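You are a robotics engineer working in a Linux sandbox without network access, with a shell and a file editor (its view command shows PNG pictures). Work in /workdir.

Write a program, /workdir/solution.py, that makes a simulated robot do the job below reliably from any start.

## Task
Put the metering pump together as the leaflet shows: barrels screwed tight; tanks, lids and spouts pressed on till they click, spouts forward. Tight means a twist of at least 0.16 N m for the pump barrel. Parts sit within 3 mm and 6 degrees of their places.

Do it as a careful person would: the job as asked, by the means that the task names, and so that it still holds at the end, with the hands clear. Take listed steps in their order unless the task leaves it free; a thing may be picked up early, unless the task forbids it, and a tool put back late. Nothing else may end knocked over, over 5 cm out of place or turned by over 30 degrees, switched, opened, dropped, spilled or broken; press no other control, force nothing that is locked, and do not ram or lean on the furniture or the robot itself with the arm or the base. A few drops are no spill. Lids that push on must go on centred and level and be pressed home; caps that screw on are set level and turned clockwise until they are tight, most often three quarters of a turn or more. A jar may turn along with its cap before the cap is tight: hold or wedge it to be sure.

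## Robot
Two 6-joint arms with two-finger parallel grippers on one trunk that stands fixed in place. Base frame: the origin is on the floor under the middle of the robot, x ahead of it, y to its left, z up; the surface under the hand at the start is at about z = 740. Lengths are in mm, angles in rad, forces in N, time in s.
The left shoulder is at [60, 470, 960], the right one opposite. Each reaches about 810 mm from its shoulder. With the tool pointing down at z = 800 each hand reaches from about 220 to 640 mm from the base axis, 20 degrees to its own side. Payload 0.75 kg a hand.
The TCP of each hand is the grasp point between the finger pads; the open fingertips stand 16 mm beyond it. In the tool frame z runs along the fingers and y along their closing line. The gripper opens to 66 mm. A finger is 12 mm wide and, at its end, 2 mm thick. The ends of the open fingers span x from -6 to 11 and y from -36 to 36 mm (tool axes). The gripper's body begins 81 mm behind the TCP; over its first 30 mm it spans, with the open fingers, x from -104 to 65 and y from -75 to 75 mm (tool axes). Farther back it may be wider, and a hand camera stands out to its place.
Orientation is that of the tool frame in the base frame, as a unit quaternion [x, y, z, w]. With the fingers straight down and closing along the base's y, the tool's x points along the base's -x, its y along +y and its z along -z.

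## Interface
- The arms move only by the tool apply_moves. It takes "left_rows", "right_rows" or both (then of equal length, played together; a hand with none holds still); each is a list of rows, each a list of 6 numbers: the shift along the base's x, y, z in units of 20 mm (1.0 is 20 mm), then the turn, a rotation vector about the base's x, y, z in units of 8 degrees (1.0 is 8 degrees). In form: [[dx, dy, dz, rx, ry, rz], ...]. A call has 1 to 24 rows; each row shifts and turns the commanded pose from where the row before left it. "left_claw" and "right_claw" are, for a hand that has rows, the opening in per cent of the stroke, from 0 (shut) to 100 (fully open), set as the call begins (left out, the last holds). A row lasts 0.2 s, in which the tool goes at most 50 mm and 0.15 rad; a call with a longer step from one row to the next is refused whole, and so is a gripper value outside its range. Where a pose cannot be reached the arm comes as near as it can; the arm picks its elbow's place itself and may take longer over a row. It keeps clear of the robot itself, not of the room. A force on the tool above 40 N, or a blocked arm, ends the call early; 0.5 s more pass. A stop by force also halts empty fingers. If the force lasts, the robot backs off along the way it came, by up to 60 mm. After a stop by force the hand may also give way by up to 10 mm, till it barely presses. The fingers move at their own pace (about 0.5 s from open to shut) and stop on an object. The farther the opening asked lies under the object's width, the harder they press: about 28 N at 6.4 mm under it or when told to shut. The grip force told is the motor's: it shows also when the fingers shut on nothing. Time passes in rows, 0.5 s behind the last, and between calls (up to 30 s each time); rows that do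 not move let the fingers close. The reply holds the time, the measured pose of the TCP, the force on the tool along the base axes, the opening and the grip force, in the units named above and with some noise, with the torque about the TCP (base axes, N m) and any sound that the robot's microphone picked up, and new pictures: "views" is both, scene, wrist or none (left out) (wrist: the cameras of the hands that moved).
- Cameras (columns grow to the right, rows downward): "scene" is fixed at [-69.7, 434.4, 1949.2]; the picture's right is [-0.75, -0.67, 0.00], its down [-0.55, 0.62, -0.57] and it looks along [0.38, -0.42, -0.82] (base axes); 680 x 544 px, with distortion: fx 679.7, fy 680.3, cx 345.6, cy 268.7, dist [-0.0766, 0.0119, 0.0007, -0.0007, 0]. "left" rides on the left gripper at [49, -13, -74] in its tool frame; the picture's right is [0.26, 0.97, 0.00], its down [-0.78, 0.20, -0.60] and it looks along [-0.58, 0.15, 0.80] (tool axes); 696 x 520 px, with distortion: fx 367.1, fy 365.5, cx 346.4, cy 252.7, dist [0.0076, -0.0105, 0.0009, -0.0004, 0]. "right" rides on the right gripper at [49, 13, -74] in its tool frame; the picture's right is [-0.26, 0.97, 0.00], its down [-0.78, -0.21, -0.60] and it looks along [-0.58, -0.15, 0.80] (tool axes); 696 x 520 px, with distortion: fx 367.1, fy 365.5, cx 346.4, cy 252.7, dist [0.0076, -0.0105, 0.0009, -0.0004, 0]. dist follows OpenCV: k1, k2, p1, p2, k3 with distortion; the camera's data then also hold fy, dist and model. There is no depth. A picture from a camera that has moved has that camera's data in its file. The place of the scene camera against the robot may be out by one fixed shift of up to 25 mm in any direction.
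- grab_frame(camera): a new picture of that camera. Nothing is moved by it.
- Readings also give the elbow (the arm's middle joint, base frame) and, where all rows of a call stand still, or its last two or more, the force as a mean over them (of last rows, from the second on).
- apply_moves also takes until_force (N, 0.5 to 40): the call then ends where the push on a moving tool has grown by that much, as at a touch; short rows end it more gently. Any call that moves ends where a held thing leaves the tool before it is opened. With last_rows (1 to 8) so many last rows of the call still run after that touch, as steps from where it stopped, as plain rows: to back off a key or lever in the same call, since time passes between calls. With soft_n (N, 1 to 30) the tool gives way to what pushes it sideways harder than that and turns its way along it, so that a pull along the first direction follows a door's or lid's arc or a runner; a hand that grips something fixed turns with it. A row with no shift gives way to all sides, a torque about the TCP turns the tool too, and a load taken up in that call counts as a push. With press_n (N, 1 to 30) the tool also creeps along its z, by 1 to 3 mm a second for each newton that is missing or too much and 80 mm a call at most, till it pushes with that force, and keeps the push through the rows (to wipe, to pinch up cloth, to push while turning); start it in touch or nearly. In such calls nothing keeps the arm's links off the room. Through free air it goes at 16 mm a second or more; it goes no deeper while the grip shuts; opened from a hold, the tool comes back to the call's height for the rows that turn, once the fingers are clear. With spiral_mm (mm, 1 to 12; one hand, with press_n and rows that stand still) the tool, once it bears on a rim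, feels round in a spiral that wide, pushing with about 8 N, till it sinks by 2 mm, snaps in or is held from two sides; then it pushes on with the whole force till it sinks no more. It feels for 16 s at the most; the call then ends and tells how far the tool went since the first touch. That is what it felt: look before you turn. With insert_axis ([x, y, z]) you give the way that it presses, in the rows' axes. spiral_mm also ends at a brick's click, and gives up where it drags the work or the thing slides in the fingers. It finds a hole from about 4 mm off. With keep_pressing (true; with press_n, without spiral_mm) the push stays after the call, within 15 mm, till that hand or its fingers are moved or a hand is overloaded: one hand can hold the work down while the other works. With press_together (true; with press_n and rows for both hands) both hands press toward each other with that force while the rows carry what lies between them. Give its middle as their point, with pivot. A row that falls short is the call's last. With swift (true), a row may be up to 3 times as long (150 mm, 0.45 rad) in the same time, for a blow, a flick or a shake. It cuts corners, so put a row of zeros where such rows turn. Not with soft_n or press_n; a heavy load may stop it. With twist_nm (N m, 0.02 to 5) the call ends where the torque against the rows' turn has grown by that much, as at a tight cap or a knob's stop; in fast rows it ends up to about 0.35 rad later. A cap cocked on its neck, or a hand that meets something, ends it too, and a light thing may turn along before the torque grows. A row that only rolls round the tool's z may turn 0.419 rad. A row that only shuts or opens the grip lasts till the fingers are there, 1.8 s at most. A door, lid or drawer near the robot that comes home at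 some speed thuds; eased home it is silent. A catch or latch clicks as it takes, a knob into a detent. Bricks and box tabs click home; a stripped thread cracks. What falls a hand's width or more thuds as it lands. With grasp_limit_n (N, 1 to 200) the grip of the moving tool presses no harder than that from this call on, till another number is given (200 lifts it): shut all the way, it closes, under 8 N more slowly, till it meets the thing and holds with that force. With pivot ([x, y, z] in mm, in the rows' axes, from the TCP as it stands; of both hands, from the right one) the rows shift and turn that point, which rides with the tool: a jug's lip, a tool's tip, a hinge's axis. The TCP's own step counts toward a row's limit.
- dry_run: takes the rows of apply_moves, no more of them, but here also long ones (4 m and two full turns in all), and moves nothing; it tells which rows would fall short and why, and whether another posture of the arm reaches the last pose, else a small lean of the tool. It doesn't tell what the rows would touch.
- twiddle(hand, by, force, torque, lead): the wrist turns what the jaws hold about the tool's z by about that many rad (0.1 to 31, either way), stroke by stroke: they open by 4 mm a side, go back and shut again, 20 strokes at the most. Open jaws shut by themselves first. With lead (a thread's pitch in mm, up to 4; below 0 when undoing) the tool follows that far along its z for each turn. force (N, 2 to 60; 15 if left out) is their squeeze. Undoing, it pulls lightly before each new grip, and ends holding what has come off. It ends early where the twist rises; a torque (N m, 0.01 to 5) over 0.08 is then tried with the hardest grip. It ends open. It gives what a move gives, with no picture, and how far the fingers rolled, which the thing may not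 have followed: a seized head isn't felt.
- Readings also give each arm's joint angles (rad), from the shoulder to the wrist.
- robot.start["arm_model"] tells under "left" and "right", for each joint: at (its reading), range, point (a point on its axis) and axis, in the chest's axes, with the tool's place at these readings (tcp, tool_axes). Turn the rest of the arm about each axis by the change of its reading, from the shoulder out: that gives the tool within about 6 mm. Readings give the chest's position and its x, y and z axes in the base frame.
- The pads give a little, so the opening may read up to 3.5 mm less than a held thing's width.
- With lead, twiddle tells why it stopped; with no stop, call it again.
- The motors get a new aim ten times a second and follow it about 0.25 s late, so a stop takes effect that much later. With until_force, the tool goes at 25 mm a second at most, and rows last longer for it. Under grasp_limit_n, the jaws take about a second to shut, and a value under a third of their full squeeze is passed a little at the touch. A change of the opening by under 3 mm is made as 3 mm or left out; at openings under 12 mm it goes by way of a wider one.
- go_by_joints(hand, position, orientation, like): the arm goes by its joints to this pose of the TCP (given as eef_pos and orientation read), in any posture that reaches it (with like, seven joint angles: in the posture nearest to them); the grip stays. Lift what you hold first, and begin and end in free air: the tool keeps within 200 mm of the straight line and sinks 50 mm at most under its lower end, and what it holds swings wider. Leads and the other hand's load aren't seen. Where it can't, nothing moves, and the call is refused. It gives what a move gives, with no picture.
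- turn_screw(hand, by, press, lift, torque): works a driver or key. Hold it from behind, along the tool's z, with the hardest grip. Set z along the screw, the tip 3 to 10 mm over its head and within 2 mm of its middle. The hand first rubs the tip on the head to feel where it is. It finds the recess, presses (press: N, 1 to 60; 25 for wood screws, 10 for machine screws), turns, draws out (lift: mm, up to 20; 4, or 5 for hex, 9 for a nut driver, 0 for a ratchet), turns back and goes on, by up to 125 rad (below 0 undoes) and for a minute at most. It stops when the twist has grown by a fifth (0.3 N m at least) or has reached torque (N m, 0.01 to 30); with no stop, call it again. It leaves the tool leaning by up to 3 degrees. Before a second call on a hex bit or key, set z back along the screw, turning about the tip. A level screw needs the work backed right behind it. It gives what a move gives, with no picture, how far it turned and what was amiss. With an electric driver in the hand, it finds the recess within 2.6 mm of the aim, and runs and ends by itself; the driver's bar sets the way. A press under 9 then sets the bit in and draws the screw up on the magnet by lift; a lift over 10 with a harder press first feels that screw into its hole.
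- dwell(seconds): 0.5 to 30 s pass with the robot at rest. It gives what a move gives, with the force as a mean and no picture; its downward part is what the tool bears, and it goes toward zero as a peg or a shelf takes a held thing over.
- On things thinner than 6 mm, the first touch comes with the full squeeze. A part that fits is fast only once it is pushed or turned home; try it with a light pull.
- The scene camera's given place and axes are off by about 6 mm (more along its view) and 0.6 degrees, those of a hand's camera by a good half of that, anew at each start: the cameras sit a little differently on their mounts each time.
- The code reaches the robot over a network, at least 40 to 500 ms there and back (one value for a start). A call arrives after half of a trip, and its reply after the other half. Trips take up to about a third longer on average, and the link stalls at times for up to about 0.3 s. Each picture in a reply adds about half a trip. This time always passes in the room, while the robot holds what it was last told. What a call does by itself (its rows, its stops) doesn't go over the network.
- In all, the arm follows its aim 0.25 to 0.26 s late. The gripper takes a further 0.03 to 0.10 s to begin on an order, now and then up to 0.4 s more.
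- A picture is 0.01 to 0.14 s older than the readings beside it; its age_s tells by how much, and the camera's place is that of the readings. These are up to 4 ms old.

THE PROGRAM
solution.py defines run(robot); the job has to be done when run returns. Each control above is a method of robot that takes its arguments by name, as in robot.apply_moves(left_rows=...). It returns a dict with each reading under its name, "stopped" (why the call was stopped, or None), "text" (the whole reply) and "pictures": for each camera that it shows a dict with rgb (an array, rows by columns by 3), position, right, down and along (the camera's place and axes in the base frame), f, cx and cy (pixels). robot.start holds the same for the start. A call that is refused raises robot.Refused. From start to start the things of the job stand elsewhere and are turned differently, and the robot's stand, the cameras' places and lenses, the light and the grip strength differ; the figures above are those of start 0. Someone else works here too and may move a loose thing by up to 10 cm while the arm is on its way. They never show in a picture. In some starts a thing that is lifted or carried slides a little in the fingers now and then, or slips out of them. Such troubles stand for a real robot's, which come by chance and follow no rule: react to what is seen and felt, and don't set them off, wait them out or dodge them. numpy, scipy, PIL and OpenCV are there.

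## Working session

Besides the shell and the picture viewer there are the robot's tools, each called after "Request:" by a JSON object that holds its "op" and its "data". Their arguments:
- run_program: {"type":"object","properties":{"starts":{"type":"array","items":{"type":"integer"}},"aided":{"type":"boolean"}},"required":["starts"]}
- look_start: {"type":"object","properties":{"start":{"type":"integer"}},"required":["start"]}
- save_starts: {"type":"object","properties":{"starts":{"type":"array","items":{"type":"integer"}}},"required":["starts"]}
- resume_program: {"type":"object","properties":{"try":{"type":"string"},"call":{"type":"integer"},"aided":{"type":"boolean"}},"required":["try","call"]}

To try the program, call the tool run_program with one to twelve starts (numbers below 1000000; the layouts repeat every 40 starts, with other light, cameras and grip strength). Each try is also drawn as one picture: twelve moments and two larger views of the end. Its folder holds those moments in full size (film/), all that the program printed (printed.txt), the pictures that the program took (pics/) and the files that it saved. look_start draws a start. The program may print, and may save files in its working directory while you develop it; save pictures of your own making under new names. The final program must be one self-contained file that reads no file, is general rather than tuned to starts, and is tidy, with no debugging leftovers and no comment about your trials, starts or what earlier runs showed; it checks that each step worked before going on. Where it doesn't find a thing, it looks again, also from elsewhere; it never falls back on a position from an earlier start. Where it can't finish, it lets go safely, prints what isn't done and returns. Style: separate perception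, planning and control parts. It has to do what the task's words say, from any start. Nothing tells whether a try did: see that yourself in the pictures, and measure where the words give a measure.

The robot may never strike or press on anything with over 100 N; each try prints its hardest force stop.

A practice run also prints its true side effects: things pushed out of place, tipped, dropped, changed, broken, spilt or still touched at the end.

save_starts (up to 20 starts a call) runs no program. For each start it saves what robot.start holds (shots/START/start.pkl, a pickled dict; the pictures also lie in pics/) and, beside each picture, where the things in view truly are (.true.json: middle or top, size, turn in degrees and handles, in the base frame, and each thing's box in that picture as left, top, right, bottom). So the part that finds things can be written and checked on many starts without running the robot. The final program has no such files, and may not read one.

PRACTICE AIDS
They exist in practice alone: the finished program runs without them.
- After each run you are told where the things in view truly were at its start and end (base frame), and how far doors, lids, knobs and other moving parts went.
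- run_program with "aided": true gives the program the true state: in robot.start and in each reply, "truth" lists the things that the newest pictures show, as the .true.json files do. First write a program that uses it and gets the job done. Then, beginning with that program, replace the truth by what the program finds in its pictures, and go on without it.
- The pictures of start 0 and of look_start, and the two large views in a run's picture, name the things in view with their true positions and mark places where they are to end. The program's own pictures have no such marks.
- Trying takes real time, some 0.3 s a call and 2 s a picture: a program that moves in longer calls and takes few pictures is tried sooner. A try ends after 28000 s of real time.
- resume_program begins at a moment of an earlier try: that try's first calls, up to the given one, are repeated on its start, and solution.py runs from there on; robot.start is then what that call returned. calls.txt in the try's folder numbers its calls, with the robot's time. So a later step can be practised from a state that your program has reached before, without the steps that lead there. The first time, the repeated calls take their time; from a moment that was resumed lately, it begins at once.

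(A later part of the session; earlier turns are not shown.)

```bash
cd /workdir; cat src/d_finding.py src/e_kinematics.py src/f_space.py
```

```text
from c2_world import *
# =============================================================================================
# Perception: finding things
# =============================================================================================


def search_base(view, height, middle, span, yaws):
    """The level pose, with the plate's top at a height, in which the base's coloured marks fit a view best."""
    cell, half = 3.0, 30
    marks = np.mgrid[-half:half + 1, -half:half + 1].reshape(2, -1).T * cell
    count = int(span / cell) + half
    ground = middle + np.mgrid[-count:count + 1, -count:count + 1].transpose(1, 2, 0) * cell
    pixels = view.project(np.dstack([ground, np.full(ground.shape[:2], height)]))
    blue, red, green = (view.match(material, pixels) * view.sees(pixels) for material in (BLUE, RED, GREEN))
    best = (-np.inf, None)
    for yaw in yaws:
        points = np.c_[marks @ rot_z(yaw)[:2, :2], np.full(len(marks), PLATE_TOP)]
        seen = cast([(BASE, pose())], Z * 1e4, unit(points - Z * 1e4))[1].reshape(2 * half + 1, -1)
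        plate = (seen == GREY).astype(np.float32)
        score = sum(cv2.matchTemplate(found.astype(np.float32), (seen == material) * share - plate * blame, cv2.TM_CCORR)
                    for found, material, share, blame in
                    ((blue, BLUE, np.float32(1), 0.3), (red, RED, np.float32(1), 0.3), (green, GREEN, np.float32(0), 0.15)))
        row, column = np.unravel_index(score.argmax(), score.shape)
        share = score.max() / np.isin(seen, (BLUE, RED)).sum()
        if share > best[0]:
            best = share, pose([*ground[row + half, column + half], height - PLATE_TOP], rot_z(yaw))
    return best


def search_leaflet(views):
    """The pose of the leaflet's front, which stands behind the board and is brighter than what is around it."""
    along = np.linspace(-1, 1, 9)
    rim = np.array([(0, 200 * a, 0) for a in along] + [(0, 210 * s, 130 + 120 * a) for a in along for s in (1, -1)])
    out = np.array([-Z] * 9 + [Y, -Y] * 9) * 6
    poses = np.array([pose([x, y, TABLE_TOP], rot_z(yaw) @ rot_y(LEAFLET_LEAN)) for x in range(200, 360, 8)
                      for y in range(-160, 161, 10) for yaw in np.radians(np.arange(-26, 27, 2))])
    inner, outer = ((rim + side * out) @ poses[:, :3, :3].transpose(0, 2, 1) + poses[:, None, :3, 3] for side in (-1, 1))
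    score = np.zeros(len(poses))
    for view in views:
        a, b = view.project(inner), view.project(outer)
        rise = np.clip(view.brightness(a) - view.brightness(b), -0.15, 0.15)
        score += (rise * view.match(WHITE, a) * view.sees(a) * view.sees(b)).sum(1)
    return fit_pose(views, LEAFLET, poses[score.argmax()], spread([8, 8, 1], [0.3, 1, 2]), [(BOARD, pose())])


@dataclass
class Sketch:
    """How a shape should look in a view, on a grid of pixels."""
    pixels: np.ndarray
    cell: float             # area of a cell of the grid (px)
    on: np.ndarray          # where the shape shows
    material: np.ndarray
    height: np.ndarray      # of the point that shows


def sketch(view, shape, T, others=()):
    corners = view.project(move(T, shape.edge_points[::3]))
    low, high = np.maximum(corners.min(0), 0), np.minimum(corners.max(0), view.size)
    if (high <= low).any():
        return None
    step = max(1.0, math.sqrt((high - low).prod()) / 22)
    pixels = np.dstack(np.meshgrid(*(np.arange(a - 3 * step, b + 3 * step, step) for a, b in zip(low, high))))
    rays = view.rays(pixels.reshape(-1, 2))
    depth, material, body, _ = cast([(shape, T), *others], view.eye, rays)
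    height = view.eye[2] + rays[:, 2] * np.where(body == 0, depth, 0)
    return Sketch(pixels, step ** 2, *(a.reshape(pixels.shape[:2]) for a in (body == 0, material, height)))


def likeness(views, kind, T, others):
    """How well the colours on and around a thing in a pose agree with the views (0 to 1)."""
    sums = np.zeros((3, 2))
    for view in views:
        drawn = sketch(view, kind.shape, T, others)
        if drawn is None:
            continue
        seen, coloured = view.sees(drawn.pixels), drawn.material == kind.colour
        colour, green = view.match(kind.colour, drawn.pixels), view.match(GREEN, drawn.pixels)
        near, beyond = (cv2.dilate(drawn.on.astype(np.uint8), np.ones((size, size))) > 0 for size in (3, 7))
        for k, (where, agreement) in enumerate(((drawn.on & coloured, colour), (drawn.on & ~coloured, 1 - green),
                                                (beyond & ~near & ~coloured, 1 - colour))):
            sums[k] += agreement[where & seen].sum(), (where & seen).sum()
    colour, rest, around = (sums[:, 0] + [0, 1, 1]) / (sums[:, 1] + [10, 1, 1])
    return colour * (0.4 + 0.6 * rest) * around


def ground_under(point, bodies):
    """The height of the table, the board or the base under a point."""
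    return 300 - cast([body for body in bodies if body[0] in (BASE, BOARD, TABLE)], point * [1, 1, 0] + 300 * Z, -Z[None])[0][0]


def facing(views, point, count=5):
    """The nearest views that have a point in sight."""
    return sorted((view for view in views if view.sees(view.project(point))),
                  key=lambda view: np.linalg.norm(view.eye - point))[:count]


def point_at(view, pixel, height):
    ray = view.rays(pixel[None])[0]
    return view.eye + np.multiply.outer((height - view.eye[2]) / ray[2], ray)


def strange_patches(views, colour, bodies):
    """Patches of a colour that show against the ground, in more than one view: (view, middle, area)."""
    patches, places = [], []
    plain = np.array([shape in (BOARD, TABLE, RACK.shape) for shape, _ in bodies] + [False])
    for view in views:
        _, labels, stats, middles = cv2.connectedComponentsWithStats((view.maps[colour] > 110) * view.free)
        for label in np.flatnonzero(stats[1:, 4] >= 12) + 1:
            pixels = np.argwhere(labels == label)[::stats[label, 4] // 12, ::-1]
            rays = view.rays(pixels)
            depth, material, body, _ = cast(bodies, view.eye, rays)
            on_plate = (material == GREY) & (np.abs(view.eye[2] + depth * rays[:, 2] - PLATE_TOP) < 2)
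            if rays[:, 2].max() > -0.35 or ((plain[body] | on_plate) & (material != colour)).mean() < 0.5:
                continue
            inmost = pixels[np.linalg.norm(pixels - middles[label], axis=1).argmin()]
            points = point_at(view, inmost, np.arange(TABLE_TOP, 100, 3))
            seen, same = np.zeros((2, len(points)))
            for other in views:
                at = other.project(points)
                seen, same = seen + other.sees(at), same + other.sees(at) * other.match(colour, at)
            support = (same - 1) / np.maximum(seen - 1, 1) * (np.abs(points[:, :2] - [60, 0]) < [290, 560]).all(1)
            if support.max() > 0.3:
                patches.append((view, middles[label], stats[label, 4]))
                places.append(points[support.argmax()])
    order = sorted(range(len(patches)), key=lambda k: -patches[k][2])
    return [patches[k] for rank, k in enumerate(order)
            if sum(np.linalg.norm(places[k] - places[j]) < 15 for j in order[:rank]) < 4]


def guesses(view, middle, area, kind, attitudes, bodies):
    """Poses in which a thing would account for a patch of its colour."""
    grounds = {round(max(ground_under(point_at(view, middle, height), bodies), TABLE_TOP)) for height in (-8, 15, 35)}
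    for ground, attitude in itertools.product(grounds, attitudes):
        centre = move(attitude, kind.shape.centre)
        T = shifted(attitude, point_at(view, middle, ground + centre[2]) - centre)
        if not (drawn := sketch(view, kind.shape, T)):
            continue
        count, labels = cv2.connectedComponents((drawn.on & (drawn.material == kind.colour)).astype(np.uint8))
        for patch in (labels == label for label in range(1, count)):
            if 0.3 < area / (patch.sum() * drawn.cell) < 2.5:
                height = drawn.height[patch].mean()
                yield shifted(T, point_at(view, middle, height) - point_at(view, drawn.pixels[patch].mean(0), height))


def has_room(kind, T, bodies):
    """Whether a thing in a pose is clear of the known bodies; the wooden ones are fixed on the board."""
    if kind.colour == WOOD and abs(ground_under(T[:3, 3], bodies)) > 1:
        return False
    points = move(T, kind.shape.surface[::7])
    return all(shape.distance(move(inverse(at), points)).min() > -4 for shape, at in bodies
               if shape not in (BOARD, TABLE, RACK.shape)
               and np.linalg.norm(move(at, shape.centre) - points[0]) < shape.bound + 2 * kind.shape.bound)


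def examine(views, kind, T, bodies, level):
    """Fits a thing from a rough pose, kept level or free to tilt; gives the fit's merit and its pose."""
    near = facing(views, move(T, kind.shape.centre))
    if len(near) < 2:
        return 0.0, T
    fit = fit_pose(near, kind.shape, T, spread([6, 6, 2], [0.5, 0.5, 8]) if level else spread(6, 15), bodies)
    merit = fit.share * math.sqrt(likeness(near, kind, fit.pose, bodies)) * has_room(kind, fit.pose, bodies)
    trace('     try',kind.name,round(fit.share,2),round(merit,2),fit.pose[:3,3],round(np.degrees(tilt_of(fit.pose)))) #dev
    return merit * (1 if level else 0.88), fit.pose


def leanings(kind, T, bodies):
    """Poses near a level one in which a thing would be propped up on something."""
    for lean, azimuth in itertools.product((0.2, 0.45), np.radians(np.arange(0, 360, 90))):
        leaning = turned(T, from_rotvec(rot_z(azimuth) @ X * lean), move(T, kind.shape.centre))
        points = move(leaning, kind.shape.surface)
        sunk = max(ground_under(point, bodies) - point[2] for point in points[points[:, 2].argsort()[:40:4]])
        yield shifted(leaning, Z * np.clip(sunk, -10, 10))


def find_thing(views, kind, bodies):
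    """The best pose, beside the known bodies, of a thing of a kind in the views; or None."""
    patches, found = strange_patches(views, kind.colour, bodies), [(0.0, None)]
    for up in kind.ups:
        attitudes, tried = kind.resting(up), []
        poses = {tuple(np.rint(T[:3] / [0.1, 0.1, 0.1, 5]).flat): T
                 for patch in patches for T in guesses(*patch, kind, attitudes, bodies)}
        ranked = [(likeness(facing(views, move(T, kind.shape.centre), 3), kind, T, bodies), T)
                  for T in poses.values() if has_room(kind, T, bodies)]
        trace('   ranked',len(patches),len(ranked)) #dev
        for rough, T in sorted(ranked, key=itemgetter(0), reverse=True):
            if rough > 0.12 and len(tried) < 12 and sum(np.linalg.norm(T[:3, 3] - at) < 25 for at in tried) < 4:
                tried.append(T[:3, 3])
                found.append(examine(views, kind, T, bodies, True))
        merit, T = max(found, key=itemgetter(0))
        if 0.15 < merit < 0.7 and kind.colour != WOOD:
            found += [examine(views, kind, leaning, bodies, False) for leaning in leanings(kind, T, bodies)]
        if merit > 0.4:
            break
    merit, T = max(found, key=itemgetter(0))
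    trace('  found',kind.name,round(merit,2)) #dev
    return T if merit > 0.28 else None
from d2_tracking import *
# =============================================================================================
# Kinematics and its calibration
# =============================================================================================

UPPER_ARM, FOREARM, HAND, ELBOW_KINK = 305.8, 300.0, 199.7, 0.196
LOWEST = np.array([-2.9, -1.7, 0.46, -2.9, 0.26, -2.9])      # joint ranges, clear of singular postures
HIGHEST = np.array([2.9, 1.22, 2.75, 2.9, 2.05, 2.9])
JOINT_SIGNS = {"left": np.array([-1, 1, 1, -1, 1, -1]), "right": np.ones(6)}


def arm_chain(q):
    """The joints' points and axes and the tool's pose, from the shoulder."""
    R = rot_z(q[0])
    axes = [Z, R[:, 1], R[:, 1]]
    elbow = R @ rot_y(q[1] + ELBOW_KINK)[:, 2] * UPPER_ARM
    R = R @ rot_y(q[1] + q[2])
    wrist = elbow + R[:, 2] * FOREARM
    R = R @ rot_z(q[3])
    axes += [R[:, 2], R[:, 1]]
    R = R @ rot_y(q[4]) @ rot_z(q[5])
    return np.array([0 * Z, 0 * Z, elbow, wrist, wrist, wrist]), np.array([*axes, R[:, 2]]), \
        pose(wrist + R[:, 2] * HAND, R)


def jacobian(q):
    points, axes, tool = arm_chain(q)
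    return np.vstack([np.cross(axes, tool[:3, 3] - points).T, axes.T])


def weight_torques(q):
    """What the arm's own weight puts on each joint (N mm)."""
    points, axes, tool = arm_chain(q)
    torques = np.zeros(6)
    for joints, weight, centre in ((2, 7.85, points[2] * 2 / 3), (3, 7.36, 0.4 * points[2] + 0.6 * points[3]),
                                   (6, 7.36, move(tool, [-5, 0, -120]))):
        torques[:joints] -= weight * np.cross(axes, centre - points)[:joints, 2]
    return torques


def arm_joints(tools):
    """Joint angles for one or many tool poses from the shoulder; nan where out of reach."""
    wrist = tools[..., :3, 3] - tools[..., :3, 2] * HAND
    azimuth, radius = np.arctan2(wrist[..., 1], wrist[..., 0]), np.hypot(wrist[..., 0], wrist[..., 1])
    cosine = ((wrist ** 2).sum(-1) - UPPER_ARM ** 2 - FOREARM ** 2) / (2 * UPPER_ARM * FOREARM)
    bend = np.arccos(np.where(cosine < 1, cosine, np.nan))
    lean = np.arctan2(radius, wrist[..., 2]) - np.arctan2(FOREARM * np.sin(bend), UPPER_ARM + FOREARM * cosine)
    ca, sa, cs, ss = np.cos(azimuth), np.sin(azimuth), np.cos(lean + bend), np.sin(lean + bend)
    forearm = np.stack([np.stack(axis, -1) for axis in
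                        ((ca * cs, sa * cs, -ss), (-sa, ca, 0 * ca), (ca * ss, sa * ss, cs))], -2)
    M = forearm @ tools[..., :3, :3]
    return np.stack([azimuth, lean - ELBOW_KINK, bend + ELBOW_KINK, np.arctan2(M[..., 1, 2], M[..., 0, 2]),
                     np.arccos(np.clip(M[..., 2, 2], -1, 1)), np.arctan2(M[..., 2, 1], -M[..., 2, 0])], -1)


def in_range(q):
    return ((q > LOWEST) & (q < HIGHEST)).all(-1)


class Kinematics:
    """Where an arm's tool and camera truly are for its joint readings, learnt from views of the base.

    The world is the pump base's frame, with its origin on the board under the base's middle.
    """

    DOUBT = np.r_[0.01, 0.01, 0.01, 0.05, 0.05, 0.05,      # joint offsets
                  40, 40, 10, 0.01, 0.01, 0.1,             # the shoulder's pose
                  0.7, 0.4, 0.7, 0.006, 0.006, 0.004]      # the camera's mount

    def __init__(self, shoulder, mount):
        self.given, self.errors, self.sightings = (shoulder, mount), np.zeros(18), []
        self.offsets, self.shoulder, self.mount = self._model(self.errors)

    def _model(self, errors):
        return errors[:6], displaced(self.given[0], errors[6:12]), displaced(pose(), errors[12:]) @ self.given[1]

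    def tool(self, q):
        return self.shoulder @ arm_chain(q + self.offsets)[2]

    def camera(self, q):
        return self.tool(q) @ self.mount

    def links(self, q):
        """The places of the shoulder, the elbow and the wrist."""
        return move(self.shoulder, arm_chain(q + self.offsets)[0][1:4])

    def solve(self, tools):
        return arm_joints(inverse(self.shoulder) @ tools) - self.offsets

    def learn(self, q, base_from_camera, information):
        noise = 4 * np.linalg.inv(information) + np.linalg.inv(spread(0.2, 0.05))
        self.sightings.append((q, base_from_camera, np.linalg.cholesky(np.linalg.inv(noise)).T))
        self.errors = self.DOUBT * least_squares(self._misfit, self.errors / self.DOUBT, loss="soft_l1",
                                                 f_scale=2.5, max_nfev=8).x
        self.offsets, self.shoulder, self.mount = self._model(self.errors)

    def _misfit(self, scaled):
        offsets, shoulder, mount = self._model(scaled * self.DOUBT)
        return np.concatenate([scaled] + [
            weight @ difference(shoulder @ arm_chain(q + offsets)[2] @ mount @ base, pose())
            for q, base, weight in self.sightings])
from e_kinematics import *
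# =============================================================================================
# Planning: clearance and paths
# =============================================================================================


def box_corners(low, high):
    return np.array(list(itertools.product(*zip(low, high))), float)


class Hulls:
    """Convex pieces of the hand's half with y above 0; the other half is their mirror image."""

    def __init__(self, pieces):
        planes = [np.unique(ConvexHull(corners).equations.round(4), axis=0) for corners in pieces]
        self.corners, self.planes = np.vstack(pieces), np.vstack(planes)
        self.starts = np.cumsum([0] + [len(p) for p in planes[:-1]])

    def distance(self, points):
        beyond = self.planes[:, :3] @ points.T + self.planes[:, 3:]
        return np.maximum.reduceat(beyond, self.starts).min(initial=np.inf)


FINGERS = Hulls([*FINGER, np.array([(-34, 7, -62), (27, 9, -55), (27, 26, -55), (-28, 26, -62),
                                    *box_corners((-24, 10, -81), (22, 30, -80))])])
PALM = Hulls([box_corners((-23, -75, -104), (23, 75, -78)),
              box_corners((-30, -28, -215), (28, 28, -100)),
              np.vstack([box_corners((44, -25, -94), (66, 25, -72)), box_corners((20, -8, -108), (24, 8, -92))]),
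              np.vstack([box_corners((-104, -24, -135), (-60, 24, -86)), box_corners((-26, -18, -152), (-22, 18, -122))])])
FOREARM_RADIUS = 38.0


def hand_distances(points, opening):
    """How far points in tool axes are from the fingers and from the rest of the hand."""
    points = points[(np.abs(points - [-20, 0, -100]) < [130, 115, 155]).all(1)]
    points[:, 1] = np.abs(points[:, 1])
    return FINGERS.distance(points - Y * opening / 2), PALM.distance(points)


class Space:
    """The things that a hand has to keep clear of."""

    FAR = 35.0

    def __init__(self, bodies):
        self.points = np.vstack([move(T, shape.surface) for shape, T in bodies])
        boxes = [(inverse(T), low, high) for shape, T in bodies for low, high in zip(shape.low, shape.high)]
        self.frames, self.low, self.high = (np.reshape([box[k] for box in boxes], size)
                                            for k, size in enumerate(((-1, 4, 4), (-1, 3), (-1, 3))))

    def _box_distance(self, points):
        local = self.frames[:, :3, :3] @ points.T + self.frames[:, :3, 3:]
        return np.maximum(self.low[..., None] - local, local - self.high[..., None]).max(1).min(initial=np.inf)

    def hand_clearances(self, tool, opening):
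        """Clearance of the fingers and of the rest of the hand."""
        distances = hand_distances(move(inverse(tool), self.points), opening)
        corners = FINGERS.corners + Y * opening / 2
        corners = np.vstack([corners, corners * [1, -1, 1]]), PALM.corners
        return [min(d, self._box_distance(move(tool, c)), self.FAR) for d, c in zip(distances, corners)]

    def part_clearance(self, shape, T):
        local = move(inverse(T), self.points)
        local = local[((local - shape.centre) ** 2).sum(1) < (shape.bound + self.FAR) ** 2]
        return min(shape.distance(local).min(initial=self.FAR), self._box_distance(move(T, shape.surface[::2])))

    def forearm_clearance(self, elbow, wrist):
        span, out = elbow - wrist, self.points - wrist
        along = np.clip(out @ span / (span @ span), 0, 1)
        return min(np.linalg.norm(out - along[:, None] * span, axis=1).min(),
                   self._box_distance(wrist[None])) - FOREARM_RADIUS

    def clearance(self, kinematics, q, opening, load=None, floor=-np.inf):
        """Clearance of the arm in a posture, also over a floor; load is a held shape and its pose in tool axes."""
        tool = kinematics.tool(q)
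        outermost = [PALM.corners, [(0, side * opening / 2, 16) for side in (1, -1)]]
        gaps = [*self.hand_clearances(tool, opening), self.forearm_clearance(*kinematics.links(q)[1:])]
        if load:
            outermost.append(move(load[1], load[0].surface[::4]))
            gaps.append(self.part_clearance(load[0], tool @ load[1]))
        return min(*gaps, move(tool, np.vstack(outermost))[:, 2].min() - floor)

    def lift(self, shape, T, least):
        """How far straight up a shape has to go to be clear."""
        return next((up for up in np.arange(least, 70, 4) if self.part_clearance(shape, shifted(T, Z * up)) > 8), least)


def line(kinematics, start, end, step=8.0):
    """Postures along the straight way between two tool poses; None if it leaves the arm's reach."""
    change = difference(end, start)
    count = int(max(np.linalg.norm(change[:3]), 200 * np.linalg.norm(change[3:])) / step) + 1
    path = kinematics.solve(np.array([displaced(start, change * (k + 1) / count) for k in range(count)]))
    return path if in_range(path).all() and np.abs(np.diff(path, axis=0)).max(initial=0) < 0.5 else None


def sweep(start, end, step=35.0):
    """Postures between two postures, about a step (mm) apart at the hand."""
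    count = int(np.linalg.norm((end - start) * [600, 600, 450, 220, 220, 200]) / step) + 1
    return np.linspace(start, end, count + 1)[1:]


def route(kinematics, space, start, end, opening, load=None):
    """Postures to sweep through for a clear way from start to end, over all loose parts if it can be; or None."""

    def gap(q, floor=-np.inf):
        return space.clearance(kinematics, q, opening, load, floor)

    def clear(first, last, margin, floor=-np.inf):
        return all(gap(q, floor) > margin for q in sweep(first, last, 15.0)[:-1])

    def exits(q):
        """Ways out of a posture, up or back, with what they cost."""
        tool, margin, found = kinematics.tool(q), min(gap(q) - 3, 12), [(0, q)]
        inward = unit((kinematics.shoulder - tool)[:3, 3] * [1, 1, 0])
        for way, extra in ((Z, 0), (-tool[:3, 2], 20), (unit(Z + inward / 2), 30), (unit(Z + inward), 40), (inward, 80)):
            last = q
            for distance in (40, 80, 120, 160, 210):
                via = kinematics.solve(shifted(tool, way * distance))
                if not (in_range(via) and clear(last, via, margin) and gap(via) > margin):
                    break
                found.append((distance + extra, via))
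                last = via
        return found

    if min(gap(start, HEADROOM), gap(end, HEADROOM)) > 20 and clear(start, end, 20, HEADROOM):
        return [end]
    ends = exits(start), exits(end)
    for margin, floor in ((20, HEADROOM), (20, -np.inf), (11, -np.inf)):
        pairs = itertools.product(*([way for way in ways if gap(way[1], floor) > margin] for ways in ends))
        for (out, first), (back, last) in sorted(pairs, key=lambda pair: pair[0][0] + pair[1][0])[:150]:
            if clear(first, last, margin, floor):
                return [first] * (out > 0) + [last] + [end] * (back > 0)
    return None


def hand_attitudes(azimuths, pitches):
    """Tool axes that lean from straight down by each pitch toward each azimuth."""
    return np.array([rot_z(azimuth) @ rot_y(-pitch) @ DOWN for azimuth in azimuths for pitch in pitches])


def posture_cost(q):
    """Low for postures in the middle of the ranges, with the wrist little twisted."""
    cost = 0.5 * q[..., 3] ** 2 + 0.12 * q[..., 5] ** 2 + 3 * ramp(-q[..., 4], -0.7, -0.2) ** 2 + 3 * ramp(-q[..., 2], -0.85, -0.4) ** 2
    return np.where(in_range(q), cost, np.inf)


def viewpoint(kinematics, space, target, distance, opening, load=None, turn=0.0, pitch=0.0):
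    """A clear posture from which the camera sees a target beside the fingers; or None.

    The hand is as nearly as it can be turned and pitched as asked against the arm's plane.
    """
    out = target - kinematics.shoulder[:3, 3]
    turns, pitches = np.radians(np.arange(-120, 121, 15)), np.radians(np.arange(-30, 61, 7.5))
    tools = np.tile(pose(), (len(turns) * len(pitches), 1, 1))
    tools[:, :3, :3] = hand_attitudes(math.atan2(out[1], out[0]) + turns, pitches)
    spot = move(kinematics.mount, unit(np.array([0, -0.33, 1])) * distance)
    tools[:, :3, 3] = target - tools[:, :3, :3] @ spot
    postures = kinematics.solve(tools)
    cost = 0.3 * posture_cost(postures) + (2 * (turns[:, None] - turn) ** 2 + 6 * (pitches - pitch) ** 2).ravel()
    for k in np.argsort(cost)[:np.isfinite(cost).sum()]:
        if space.clearance(kinematics, postures[k], opening, load, HEADROOM) > 24:
            return postures[k]
    return None
```

```bash
cd /workdir; cat src/f2_plan.py src/i_lookout.py src/k_job.py
```

```text
from f_space import *
# =============================================================================================
# Planning: grasps and transfers
# =============================================================================================

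FULL_OPENING, PAD_MIDDLE = 66.0, 2.5
TURNS = np.array([pose(R=rot_z(angle)) for angle in np.radians(np.arange(0, 360, 15))])


@dataclass(eq=False)
class Grasp:
    tool: np.ndarray        # in the part's frame
    pads: np.ndarray        # where they press, in tool axes
    width: float
    opening: float          # of the fingers on their way to and from the part
    back: float             # how far the open hand has to draw back to be clear of the part
    cost: float

    def standoff(self, tool):
        return tool @ pose(-Z * self.back)


@dataclass(eq=False)
class Station:
    """Where a part can be taken or left, in any of some poses that are as good as one another."""
    poses: np.ndarray
    lift: float             # how far straight up the part has to go from there
    swing: float = 0.0      # how far clockwise the hand has to be able to turn it there
    cost: float = 0.0
    side: int = None        # of the pump, if this is a seat
    peg: Part = None

    def stages(self, part_poses, grasp_tools):
        """The tool's poses while it holds the part here."""
        tools = part_poses @ grasp_tools
        turns = np.linspace(0, -self.swing, 4)[1:] if self.swing else []
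        return [tools, pose(Z * self.lift) @ tools] + [part_poses @ pose(R=rot_z(a)) @ grasp_tools for a in turns]


def same_poses(kind, T):
    """The poses that cannot be told from one."""
    return T @ (TURNS if kind.round else TURNS[::12] if kind is YOKE else TURNS[:1])


def seat_station(world, part, side):
    kind, seat = part.kind, world.seat(part.kind, side)
    lift = Space(world.bodies(part)).lift(kind.shape, seat, kind.entry + 9)
    return Station(same_poses(kind, seat), lift, math.radians(45) * (kind.family == "barrel"), side=side)


def rest_stations(world, part, upright):
    """Where a part can be left for a while: on a peg, or on the free board, also lying if it is not upright."""
    kind, space = part.kind, Space(world.bodies(part))
    stations = [Station((peg.pose @ turn)[None], 24, cost=3, peg=peg) for peg in world.holders for turn in TURNS[::2]
                if kind is SPOUT and peg.kind is PEG]
    attitudes = [] if kind is SPOUT else kind.resting(Z, 30 if kind.round else 20)[:9]
    spots = [(x, y, attitudes) for x in range(-117, 180, 32) for y in range(-288, 289, 32)]
    if not upright:
        spots += [(x, y, kind.resting(kind.ups[1], 30)) for x in range(-70, 150, 70) for y in range(-315, 316, 70)]
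    for x, y, attitudes in spots:
        for T in (shifted(attitude, [x, y, 0]) for attitude in attitudes):
            if (np.abs(move(T, kind.shape.surface)[:, :2] - [35, 0]) < [160, 430]).all():
                stations.append(Station(same_poses(kind, T), 20, cost=2 + (tilt_of(T) > 1 or kind.family == "piston")))
    return [station for station in stations
            if space.part_clearance(kind.shape, shifted(station.poses[0], Z * (30 if station.peg else 19))) > 13.5]


def way_back(points, width):
    """An opening, and a distance to draw back, that free the hand from a part's points; or None."""
    for opening in np.minimum(width + np.array([14, 22, 30]), FULL_OPENING):
        for back in range(0, 130, 10):
            gap = min(hand_distances(points + Z * back, opening))
            if gap > 18:
                return opening, back
            if gap < 3.5:
                break
    return None


@functools.cache
def grasps_of(kind):
    """Ways to take a part, with the fingers closing across its axis. The camera sees best from below."""
    azimuths = [0] if kind.round else np.radians(np.arange(0, 360, 15))
    pitches = np.radians([*range(-170, 181, 10), 35, 45, 55] if kind.round else [-45, -30, -15, 0, 15, 25, 35, 42, 50, 60, 75, 90, 110])
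    grasps = []
    for rank, (height, width, depth) in enumerate(kind.grips):
        pads = np.array([PAD_MIDDLE, 0, depth])
        for attitude in hand_attitudes(azimuths, pitches):
            tool = pose(Z * height - attitude @ pads, attitude)
            points = move(inverse(tool), kind.shape.surface)
            fingers, palm = hand_distances(points, width)
            if fingers > -0.8 and palm > 6 and (way := way_back(points, width)):
                pitch = math.atan2(-attitude[2, 0], -attitude[2, 2])
                grasps.append(Grasp(tool, pads, width, *way, 0.5 * rank + pitch ** 2 + 1.5 * min(max(-pitch, 0), 0.6)))
    return grasps


def reach_costs(kinematics, station, grasps):
    """For each grasp and each pose of the station, how awkward it is to reach (inf if it cannot be)."""
    stages = station.stages(station.poses[None], np.array([grasp.tool for grasp in grasps])[:, None])
    stages.append(stages[0] @ np.array([pose(-Z * grasp.back) for grasp in grasps])[:, None])
    postures = kinematics.solve(np.array(stages))
    lowest = (stages[0][..., 2, :3] @ PALM.corners.T).min(-1) + stages[0][..., 2, 3]
    steady = (np.abs(postures - postures[0]) < 1.2 + station.swing).all((0, 3))
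    costs = np.full((len(grasps), len(TURNS)), np.inf)
    costs[:, :len(station.poses)] = np.where(steady & (lowest > TABLE_TOP), posture_cost(postures).max(0), np.inf)
    return costs


def crowding_cost(kinematics, space, tools, opening):
    """How tight it is for the hand in some poses (inf if it would touch)."""
    cost = 0.0
    for tool in tools:
        fingers, palm = space.hand_clearances(tool, opening)
        if fingers < 2 or palm < 7 or space.forearm_clearance(*kinematics.links(kinematics.solve(tool))[1:]) < 10:
            return np.inf
        cost = max(cost, ramp(-fingers, -8, 0) + 2 * ramp(-palm, -20, -5))
    return cost


@dataclass
class Visit:
    """An arm with a grasp at a station."""
    arm: object
    grasp: Grasp
    station: Station
    pose: np.ndarray        # of the part

    @property
    def tool(self):
        return self.pose @ self.grasp.tool

    @property
    def tools(self):
        """The poses that the hand goes through here."""
        return self.station.stages(self.pose, self.grasp.tool) + [self.grasp.standoff(self.tool)]

    def clearance(self, space):
        kinematics = self.arm.kinematics
        return min(space.clearance(kinematics, kinematics.solve(tool), self.grasp.opening) for tool in self.tools)


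@dataclass
class Way:
    visits: list            # taking and leaving, in turn
    cost: float


class Transfer:
    """Finds how to bring a part to a goal, setting it down on the way where one grasp will not do."""

    def __init__(self, arms, kind, space, held=None):
        self.space, self.kind, self.held = space, kind, held
        self.grasps = {arm: grasps_of(kind) + ([held[1]] if held and held[0] is arm else []) for arm in arms}
        self.holds = [(arm, grasp) for arm in arms for grasp in self.grasps[arm]]
        self.grasp_costs = np.array([grasp.cost for _, grasp in self.holds])
        self.stations, self.costs, self.best, self.checked = [], [], [], set()

    def plan(self, start, goal, find_rests):
        """The part's best way, or None."""
        self._add([start, goal])
        if self.held:
            self.best[0][:] = [0 if hold == self.held else np.inf for hold in self.holds]
        best = None
        for stops in range(3):
            if best and best.cost < 4.5 * stops:
                break
            if stops == 1:
                self._add(find_rests())
            while (chain := self._cheapest_chain(stops, best.cost if best else np.inf)):
                cost, links = chain
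                if all(self._confirm(*link) for link in links[bool(self.held):]):
                    best = Way([self._visit(*link) for link in links], cost)
                    break
        return best

    def _add(self, stations):
        for station in stations:
            self.stations.append(station)
            self.costs.append(np.vstack([reach_costs(arm.kinematics, station, grasps) for arm, grasps in self.grasps.items()]))
            self.best.append(self.costs[-1].min(1))

    def _cheapest_chain(self, stops, limit):
        """Its cost as far as it is known, and pairs of indices (station, hold) for each taking and leaving."""
        rests = np.array(self.best[2:]).reshape(-1, len(self.holds))
        if stops and not len(rests):
            return None
        to_go, levels = self.best[1] + self.grasp_costs, []
        for _ in range(stops):
            leave = rests + to_go
            arrive = rests + (leave.min(1) + [station.cost for station in self.stations[2:]])[:, None]
            levels.insert(0, (arrive, leave))
            to_go = arrive.min(0) + self.grasp_costs
        hold = (self.best[0] + to_go).argmin()
        cost, links = self.best[0][hold] + to_go[hold], [(0, hold)]
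        for arrive, leave in levels:
            rest = arrive[:, hold].argmin()
            links += [(rest + 2, hold), (rest + 2, hold := leave[rest].argmin())]
        return (cost, links + [(1, hold)]) if cost < limit else None

    def _visit(self, station, hold):
        return Visit(*self.holds[hold], self.stations[station], self.stations[station].poses[self.costs[station][hold].argmin()])

    def _confirm(self, station, hold):
        """Adds the cost of crowding to a visit; true once the cheapest way to make it has been checked."""
        costs = self.costs[station][hold]
        if (station, hold, costs.argmin()) in self.checked:
            return True
        self.checked.add((station, hold, costs.argmin()))
        visit = self._visit(station, hold)
        costs[costs.argmin()] += crowding_cost(visit.arm.kinematics, self.space, visit.tools, visit.grasp.opening)
        self.best[station][hold] = costs.min()
        return False


def plan_way(arms, world, part, goal, held=None, ignoring=(), direct=False):
    """The best way to a goal for a part that stands somewhere or is held by (arm, grasp); or None."""
    kind, space = part.kind, Space(world.bodies(part, *ignoring))
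    now = held[0].tool @ inverse(held[1].tool) if held else part.pose
    start = Station(same_poses(kind, now), space.lift(kind.shape, now, 25))
    return Transfer(arms, kind, space, held).plan(
        start, goal, lambda: [] if direct else rest_stations(world, part, tilt_of(now) < 0.7))


def plan_rest(arms, world, part, near, held=None, suits=lambda station: True):
    """The best way to one of the suitable rests that are nearest to a point; or None."""
    now = held[0].tool @ inverse(held[1].tool) if held else part.pose
    stations = sorted(rest_stations(world, part, tilt_of(now) < 0.7), key=lambda s: np.linalg.norm(s.poses[0, :3, 3] - near))
    ways = (plan_way(arms, world, part, station, held, direct=True) for station in stations if suits(station))
    return min(itertools.islice(filter(None, ways), 20), key=lambda way: way.cost, default=None)


def plan_room(arms, world, part, goal):
    """The loose part that is most in another's way, and a way for it to a rest where it is not; or None."""
    loose = [other for other in world.parts if other is not part and other.pose is not None and not other.mounted
             and other.kind.family != "piston"]
    wanted = plan_way(arms, world, part, goal, ignoring=loose)
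    if not wanted or not loose:
        return None

    def room(shape, T):
        space = Space([(shape, T)])
        return min(min(visit.clearance(space), space.part_clearance(part.kind.shape, visit.pose)) for visit in wanted.visits)

    blocker = min(loose, key=lambda other: room(*other.body))
    way = plan_rest(arms, world, blocker, blocker.centre, suits=lambda s: room(blocker.kind.shape, s.poses[0]) > 30)
    return way and (blocker, way)


def socket_viewpoint(kinematics, view, hover, opening, load, supports, bodies, mouth):
    """A tool pose above or beside a hovering one, from which most of a socket shows past the held part."""
    space, best = Space(bodies), (-np.inf, shifted(hover, 16 * Z))
    out = unit(-hover[:3, 0] * [1, 1, 0])
    for up, ahead, aside in itertools.product((16, 45), (0, -25, 25, -50, 50), (0, -45, 45)):
        shift = ahead * out + aside * np.cross(Z, out)
        tools = [shifted(hover, up * Z + share * shift) for share in (0, 0.5, 1)]
        postures = kinematics.solve(np.array(tools))
        if in_range(postures).all() and min(space.clearance(kinematics, q, opening, load) for q in postures) > 16:
            others = bodies + [(load[0], tools[-1] @ load[1])]
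            shows = outline_near(view, tools[-1] @ kinematics.mount, supports, others, mouth)
            best = max(best, (shows * (1 - (up + np.linalg.norm(shift)) / 170), tools[-1]), key=itemgetter(0))
    return best[1]
from h_hands import *
# =============================================================================================
# Control: looking around
# =============================================================================================

TABLE_HEIGHT = 740.0
BASE_VIEWS = ((360, 0, 15), (300, -75, 10), (300, 75, 10), (270, 0, 40), (300, 35, -15), (230, -35, 25),
              (330, 45, 30), (330, -45, 30), (260, 0, 10))      # distance, turn, pitch
SEARCH_ORDER = ("tank", "lid", "barrel", "rack", "piston", "yoke", "spout", "strainer", "peg")


class Lookout:
    """Takes the cameras where they have to be to find the base and the parts."""

    def __init__(self, robot, hands, world):
        self.robot, self.hands, self.world = robot, hands, world
        self.searches = 0

    def survey(self):
        """Finds the base, calibrates both arms on it, and finds the leaflet and the parts."""
        world, views = self.world, []
        self._anchor_world()
        for arm in self.hands.arms:
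            views += self._calibrate(arm) + self._scan(arm, 0)
        leaflet = search_leaflet(views)
        trace('  leaflet', round(leaflet.share, 2), leaflet.pose[:3, 3]) #dev
        if leaflet.share > 0.3:
            world.leaflet = LEAFLET, leaflet.pose
        holders = [Part(RACK), Part(PEG), Part(PEG)]
        for part in sorted(world.parts + holders, key=lambda part: SEARCH_ORDER.index(part.kind.family)):
            if self._find(part, views) and part in holders:
                world.holders.append(part)

    def _find(self, part, views):
        part.pose = find_thing(views, part.kind, self.world.bodies())
        if part.pose is not None:
            self.world.note_peg(part)
        return part.pose is not None

    def _overviews(self):
        """Views in the robot's frame that may show the base."""
        pictures, arms = self.robot.start["pictures"], self.hands.arms
        for arm in arms:
            arm.follow(sweep(arm.q, arm.parked))
        for picture in (self.robot.grab_frame(camera="scene")["pictures"]["scene"], *pictures.values()):
            yield View(picture, camera_pose(picture), Lighting())
        for arm, y in itertools.product(arms, (150, 0)):
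            arm.follow(sweep(arm.q, arm.kinematics.solve(pose([330, math.copysign(y, arm.origin[1]), 1020], DOWN))))
            view = arm.look()
            arm.follow(sweep(arm.q, arm.parked))
            yield view

    def _anchor_world(self):
        for view in self._overviews():
            score, base = search_base(view, TABLE_HEIGHT - TABLE_TOP + PLATE_TOP, np.array([480, 0]), 330,
                                      np.radians(np.arange(-180, 180, 6)))
            trace('  overview', round(score, 2), base[:3, 3], yaw_of(base)) #dev
            if score > 0.55:
                for arm in self.hands.arms:
                    arm.kinematics = Kinematics(inverse(base) @ arm.kinematics.shoulder, arm.kinematics.mount)
                return
        raise Trouble("the pump base was not found")

    def _calibrate(self, arm):
        """Shows the base to an arm's camera from several sides; gives the views."""
        kinematics, shots = arm.kinematics, []
        for distance, turn, pitch in BASE_VIEWS:
            view = len(kinematics.sightings) < 6 and self.hands.look_at(arm, PLATE_TOP * Z, distance, turn, pitch)
            if not view:
                continue
            shots.append((view, arm.q))
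            guess = pose()
            if len(kinematics.sightings) < 4:
                guess = search_base(view, PLATE_TOP, np.zeros(2), 90, np.radians(np.arange(-12, 13, 3)))[1]
            fit = fit_pose([view], BASE, guess, spread(30, 8), [(BOARD, guess)], (25, 16, 10, 6, 4, 3, 3))
            trace('  sighting', arm.hand, round(fit.share, 2), difference(fit.pose, pose()) * [1, 1, 1, 57, 57, 57]) #dev
            if fit.share > 0.6:
                kinematics.learn(arm.q, inverse(view.camera) @ fit.pose, fit.information)
        if len(kinematics.sightings) < 3:
            raise Trouble(f"the {arm.hand} camera did not make out the pump base")
        for view, q in shots:
            view.camera = kinematics.camera(q)
        return [view for view, _ in shots]

    def _scan(self, arm, turn):
        """Views of an arm's half of the board."""
        side = math.copysign(1, arm.origin[1])
        targets = ((-60, 180), (-60, 360), (40, 360), (40, 180), (170, 180), (170, 360))
        return [view for x, y in targets if (view := self.hands.look_at(arm, np.array([x, side * y, 20]), 340, turn, 5))]

    def _nearer_arm(self, point):
        return min(self.hands.arms, key=lambda arm: np.linalg.norm(arm.kinematics.shoulder[:3, 3] - point))

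    def _around(self, point, turn):
        """Views of one place from several sides."""
        arm = self._nearer_arm(point)
        return [view for more, pitch in ((-55, 15), (0, 30), (0, -5), (55, 15))
                if (view := self.hands.look_at(arm, point * [1, 1, 0] + 20 * Z, 320, turn + more, pitch))]

    def find_missing(self, parts):
        """Looks for each of some parts whose place is not known: where it was, then all over the board."""
        for part in parts:
            if part.pose is not None:
                continue
            self.searches += 1
            turn = 20 * (self.searches % 3 - 1)
            if part.last is not None and self._find(part, self._around(part.last, turn)):
                continue
            for more in (40, -40):
                views = [view for arm in self.hands.arms for view in self._scan(arm, turn + more)]
                if self._find(part, views + self._around(0 * Z, turn + more)):
                    break

    def find_base_again(self):
        """For a base that has been moved."""
        for view in self._around(self.world.base[:3, 3], 0):
            score, guess = search_base(view, PLATE_TOP, self.world.base[:2, 3], 130, np.radians(np.arange(-45, 46, 3)))
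            fit = fit_pose([view], BASE, guess, spread([8, 8, 1], [0.2, 0.2, 4]), [(BOARD, pose())], (16, 10, 6, 4, 3))
            if fit.share > 0.5:
                self.world.move_base(fit.pose)
                self.world.base_astray = False
                return

    def inspect(self, part, visit):
        """Makes sure, from above, that a part and its neighbours are still in their places."""
        arm, R = visit.arm, visit.tool[:3, :3]
        out = part.centre - arm.kinematics.shoulder[:3, 3]
        turn = wrap(math.atan2(-R[1, 0], -R[0, 0]) - math.atan2(out[1], out[0]))
        view = self.hands.look_at(arm, part.centre, 250, math.degrees(turn), 10)
        near = [other for other in self.world.parts if other.pose is not None and not other.mounted
                and np.linalg.norm(other.centre - part.centre) < 200]
        self._check(view, near, [4, 4, 1], 7)

    def check_pump(self):
        """Makes sure that the parts that went on last are still on."""
        outer = [part for part in self.world.parts if part.mounted and part.kind.family in ("lid", "yoke", "spout")]
        for arm in self.hands.arms:
            self._check(self.hands.look_at(arm, move(self.world.base, [-10, 0, 90]), 260, 0, 25), outer, 2, 5)

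    def _check(self, view, parts, doubt, limit):
        for part in parts if view else []:
            fit, merit = refit(view, part, self.world.bodies(part), doubt, [1, 1, 3])
            if merit is not None and (merit < 0.14 or np.linalg.norm((fit.pose - part.pose)[:3, 3]) > limit and merit > 0.4):
                part.lose()
                raise Trouble(f"the {part.kind.name} is no longer where it was")
from j_fitter import *
# =============================================================================================
# The job
# =============================================================================================

MOST_LEGS, MOST_SETBACKS, TRIES_WITH_ONE_GRASP = 70, 25, 4


class Job:
    def __init__(self, robot):
        self.world = World()
        self.hands = Hands(robot, self.world)
        self.lookout = Lookout(robot, self.hands, self.world)
        self.fitter = Fitter(self.hands, self.world)
        self.goal, self.tries = None, 0

    def assemble(self):
        """Works through the leaflet, one leg of one part's way at a time."""
        self.lookout.survey()
        setbacks = 0
        for _ in range(MOST_LEGS):
            trace('leg') #dev
            try:
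                if setbacks:
                    self.hands.get_clear()
                if self.world.base_astray:
                    self.lookout.find_base_again()
                if not self.world.open_steps():
                    return self.lookout.check_pump()
                if not self.hands.part:
                    self._pick_up()
                self._put_down()
            except Trouble as trouble:
                print(f"Setback: {trouble}.")
                trace('TROUBLE', trouble) #dev
                setbacks += 1
                if setbacks > MOST_SETBACKS:
                    raise

    def _choose(self):
        """The part to move next and its way. The seat that is harder to reach is filled first."""
        world, arms = self.world, self.hands.arms
        tasks = world.open_steps()[0]
        self.lookout.find_missing([part for part in world.parts if part.last is not None
                                   or any(part.kind is kind for kind, _ in tasks)])
        middle = np.mean([arm.kinematics.shoulder[1, 3] for arm in arms]) - world.base[1, 3]
        first = -1 if tasks[0][0] is SPOUT or middle < 0 else 1
        kind, side = min(tasks, key=lambda task: -first * task[1])
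        parts = [part for part in world.parts if part.kind is kind and not part.mounted and part.pose is not None]
        if not parts:
            raise Trouble(f"the {kind.name} was not found")
        seat = seat_station(world, parts[0], side)
        options = [(part, way) for part in parts if (way := plan_way(arms, world, part, seat))]
        options = options or [option for part in parts if (option := plan_room(arms, world, part, seat))]
        if not options:
            raise Trouble(f"the {kind.name} cannot be brought to its place")
        return min(options, key=lambda option: option[1].cost)

    def _pick_up(self):
        part, way = self._choose()
        trace('=====', part.kind.name, way.visits[-1].station.side, round(way.cost, 1), [(v.arm.hand, round(math.degrees(math.atan2(-v.grasp.tool[2, 0], -v.grasp.tool[2, 2]))), v.grasp.width, v.pose[:3, 3].astype(int).tolist()) for v in way.visits]) #dev
        self.goal, self.tries = way.visits[-1].station, 0
        self.lookout.inspect(part, way.visits[0])
        self.hands.take(part, way.visits[0])

    def _put_down(self):
        """Leaves the held part at its goal or on the way there; at any rest if that has failed too often."""
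        hands, world, way = self.hands, self.world, None
        held = hands.arm, hands.grasp
        self.tries += 1
        if self.goal and self.tries <= TRIES_WITH_ONE_GRASP:
            goal = self.goal if self.goal.side is None else seat_station(world, hands.part, self.goal.side)
            way = plan_way(hands.arms, world, hands.part, goal, held)
        way = way or plan_rest(hands.arms, world, hands.part, hands.held_pose[:3, 3], held)
        if not way:
            raise Trouble(f"there is no place within reach for the {hands.part.kind.name}")
        trace('  --> ', way.visits[1].station.side, way.visits[1].pose[:3, 3], round(way.cost, 1)) #dev
        self.fitter.leave(way.visits[1])

    def finish(self):
        """Sets down what is still held, takes the hands away and tells what is not done."""
        self.goal = None
        for _ in range(4):
            try:
                if self.hands.part:
                    self.hands.get_clear()
                    self._put_down()
                self.hands.park()
                break
            except Trouble as trouble:
                print(f"Setback: {trouble}.")
        missing = [kind.name for step in self.world.open_steps() for kind, _ in step]
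        print(f"Not mounted: {', '.join(missing)}." if missing else "The metering pump is assembled.")


def run(robot):
    job = Job(robot)
    trace('job', job) #dev
    try:
        job.assemble()
    except Trouble as trouble:
        print(f"Giving up: {trouble}.")
    job.finish()
```

```bash
cd /workdir; cat dev/harness.py dev/build.py dev/exp12.py dev/an13.py; ls dev; ls
```

```text
# ---------------- dev harness: records calls, logs traces and changes of the truth
import sys,time,traceback,pickle,glob,os,gzip; sys.path.insert(0,'/workdir/dev')
from rec import Recorder
_run=run
def _shared(robot):
    d={k:v for k,v in globals().items() if isinstance(v,(Kind,Shape)) or isinstance(v,type) and v.__module__==Job.__module__}
    for kind in [k for s in LEAFLET_STEPS for k in s]+[RACK,PEG]: d['k:'+kind.name]=kind; d['s:'+kind.name]=kind.shape
    d['robot']=robot; return d
def _save(job,robot,path):
    ids={id(v):k for k,v in _shared(robot).items()}
    class P(pickle.Pickler):
        def persistent_id(s,o): return ids.get(id(o))
    with gzip.open(path,'wb',1) as f: P(f).dump(job)
def _load(robot,path):
    d=_shared(robot)
    class U(pickle.Unpickler):
        def persistent_load(s,k): return d[k]
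    return U(gzip.open(path,'rb')).load()
def run(robot):
    robot=Recorder(robot); log=open('log.txt','w'); t0=time.time()
    def out(*a):
        if a[0]=='job': robot.job=a[1]; return
        if a[0]=='leg': _save(robot.job,robot,f'state_{robot.n-1}.pkl'); return
        print(f'[{robot.n-1}]',*a,file=log,flush=True)
        if a[0] in('=====','TROUBLE'): print(f'      t={robot.t:.0f} real={time.time()-t0:.0f} cpu={time.process_time():.0f}',file=log,flush=True)
    TRACE.append(lambda *a: a[0] in('     try','   ranked') or out(*a)); robot.log=out
    try:
        if robot.start['t']>1:
            path=open('/workdir/dev/resume.txt').read().strip(); job=robot.job=_load(robot,path); robot.n=int(path.split('_')[-1][:-4])+1
            robot.B=np.array(pickle.load(open(os.path.dirname(path)+'/B.pkl','rb'))); pickle.dump(robot.B,open('B.pkl','wb'))
            Lookout.survey=lambda s: None
            try: job.assemble()
            except Trouble as trouble: print('Giving up',trouble)
            job.finish()
        else: _run(robot)
    except Exception: out(traceback.format_exc()); print('EXCEPTION')
    out(f'END t={robot.t:.0f} real={time.time()-t0:.0f} cpu={time.process_time():.0f}')
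"build.py [dev] -> /workdir/solution.py"
import sys,re,glob
order='a_geometry b_shapes b2_kit c_vision c2_world d_finding d2_tracking e_kinematics f_space f2_plan g_control h_hands i_lookout j_fitter k_job'.split()
dev='dev' in sys.argv; out=[]
for n in order:
    L=open(f'/workdir/src/{n}.py').read().split('\n')
    L=[l for l in L if not re.match(r'from \w+ import \*',l) and (dev or not l.rstrip().endswith('#dev'))]
    out.append('\n'.join(L).strip('\n'))
s=out[0]
for part in out[1:]: s+=('\n\n\n' if part.startswith(('#','def','class','@')) or True else '\n\n')+part
if dev: s+='\n\n'+open('/workdir/dev/harness.py').read()
open(sys.argv[-1] if sys.argv[-1].endswith('.py') and len(sys.argv)>1 else '/workdir/solution.py','w').write(s+'\n')
import sys; sys.path.insert(0,'/workdir/dev')
from rec import *
from g_control import *
def descend(a,point,place,n,step,gain,flip):
    K=a.kinematics; errs=[]
    band=a.FRICTION+a.GEAR_LOSS*np.abs(weight_torques(a.q)/a.STIFFNESS)
    A=arm_joints(a.aim); A[3:]-=a.way[3:]*band[3:]; way=a.way[:3].copy(); lead=(A-a.q)[:3]
    for k in range(n):
        here=move(a.tool,point); points,axes,_=arm_chain(a.q+K.offsets)
        J=np.cross(axes[:3]@K.shoulder[:3,:3].T,here-move(K.shoulder,points[:3])).T
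        dq=np.linalg.solve(J,(place-here)*[1,1,0]-Z*step)
        turn=(dq*way<=0)&(np.abs(dq)>[0.0004,0.0005,0.0008])
        new=np.where(turn,np.sign(dq),way); lead=lead+(new-way)*band[:3]*flip; way=new
        moving=dq*way>0
        A[:3]=np.where(moving,a.q[:3]+dq+lead,A[:3])
        a._send(a._rows_to(arm_chain(A)[2]))
        lead=np.where(moving,lead+gain*((A-a.q)[:3]-lead),lead)
        errs.append(np.r_[move(a.tool,point)-place,a.q])
    a.way[:3]=way; a.wanted=a.q
    return errs
def run(robot):
    robot=Recorder(robot); arms=[Arm(robot,h) for h in ('left','right')]; out=[]; rng=np.random.default_rng(0)
    for a in arms: a.follow(sweep(a.q,a.parked))
    for a,p,az,pitch in ((arms[0],[420,20,880],-30,10),(arms[1],[500,-90,900],45,35),(arms[1],[480,20,880],65,45)):
        T=pose(p,hand_attitudes([math.radians(az)],[math.radians(pitch)])[0]); q=a.kinematics.solve(T)
        a.follow(sweep(a.q,q)); point=move(inverse(T),np.array(p)-40*Z); place=move(T,point)
        for tag,n,step,gain,flip in (('A',12,1.2,0.7,0.85),('B',14,0.8,0.4,0.85),('C',9,2.0,0.7,0.85)):
            for k in range(4):
                a.glide(shifted(T,np.r_[rng.uniform(-15,15,2),35]),step=15); a.glide(shifted(T,Z*25),step=15); a.glide(shifted(T,Z*14))
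                e0=np.r_[move(a.tool,point)-place,a.q]
                out.append((a.hand+str(pitch),tag,np.array([e0]+descend(a,point,place,n,step,gain,flip))))
        a.follow(sweep(a.q,a.parked))
    pickle.dump(out,open('out.pkl','wb'))
from rec import *
import glob
f=lambda v,w=4: ' '.join(f'{x:{w}.1f}' for x in v)
for run in sys.argv[1:]:
    O=pickle.load(open(f'/workdir/runs/{run}/out.pkl','rb'))
    for key in dict.fromkeys(o[:2] for o in O):
        E=np.array([o[2] for o in O if o[:2]==key]); r=np.linalg.norm(E[:,:,:2],axis=2)
        print(run[-2:],*key,'rms',f(np.sqrt((r**2).mean(0))),'| dz',f(-np.diff(E[0,:,2])),'| wrist',f((np.abs(np.diff(E[:,2:,6:],axis=1))).sum(1).mean(0)*1e3))
__pycache__
an1.py
an10.py
an11.py
an12.py
an13.py
an14.py
an2.py
an3.py
an4.py
an5.py
an6.py
an7.py
an8.py
arm1.py
ba0.py
base1.py
base2.py
base3.py
build.py
cal.py
crop1.py
crop2.py
crop3.py
dims.py
exp1.py
exp10.py
exp11.py
exp12.py
exp13.py
exp2.py
exp3.py
exp4.py
exp5.py
exp6.py
exp7.py
exp8.py
exp9.py
fake.py
fingfit.py
harness.py
hull1.py
kin0.py
layouts.py
mont.py
parts1.py
parts2.py
parts3.py
parts4.py
parts5.py
pic.py
plot.py
rec.py
replay.py
servo.py
t_base.py
t_find.py
t_fing.py
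t_hold.py
t_p3.py
t_plan.py
t_plan2.py
util.py
views1.py
dev
pics
runs
shots
solution.py
src
start0
```

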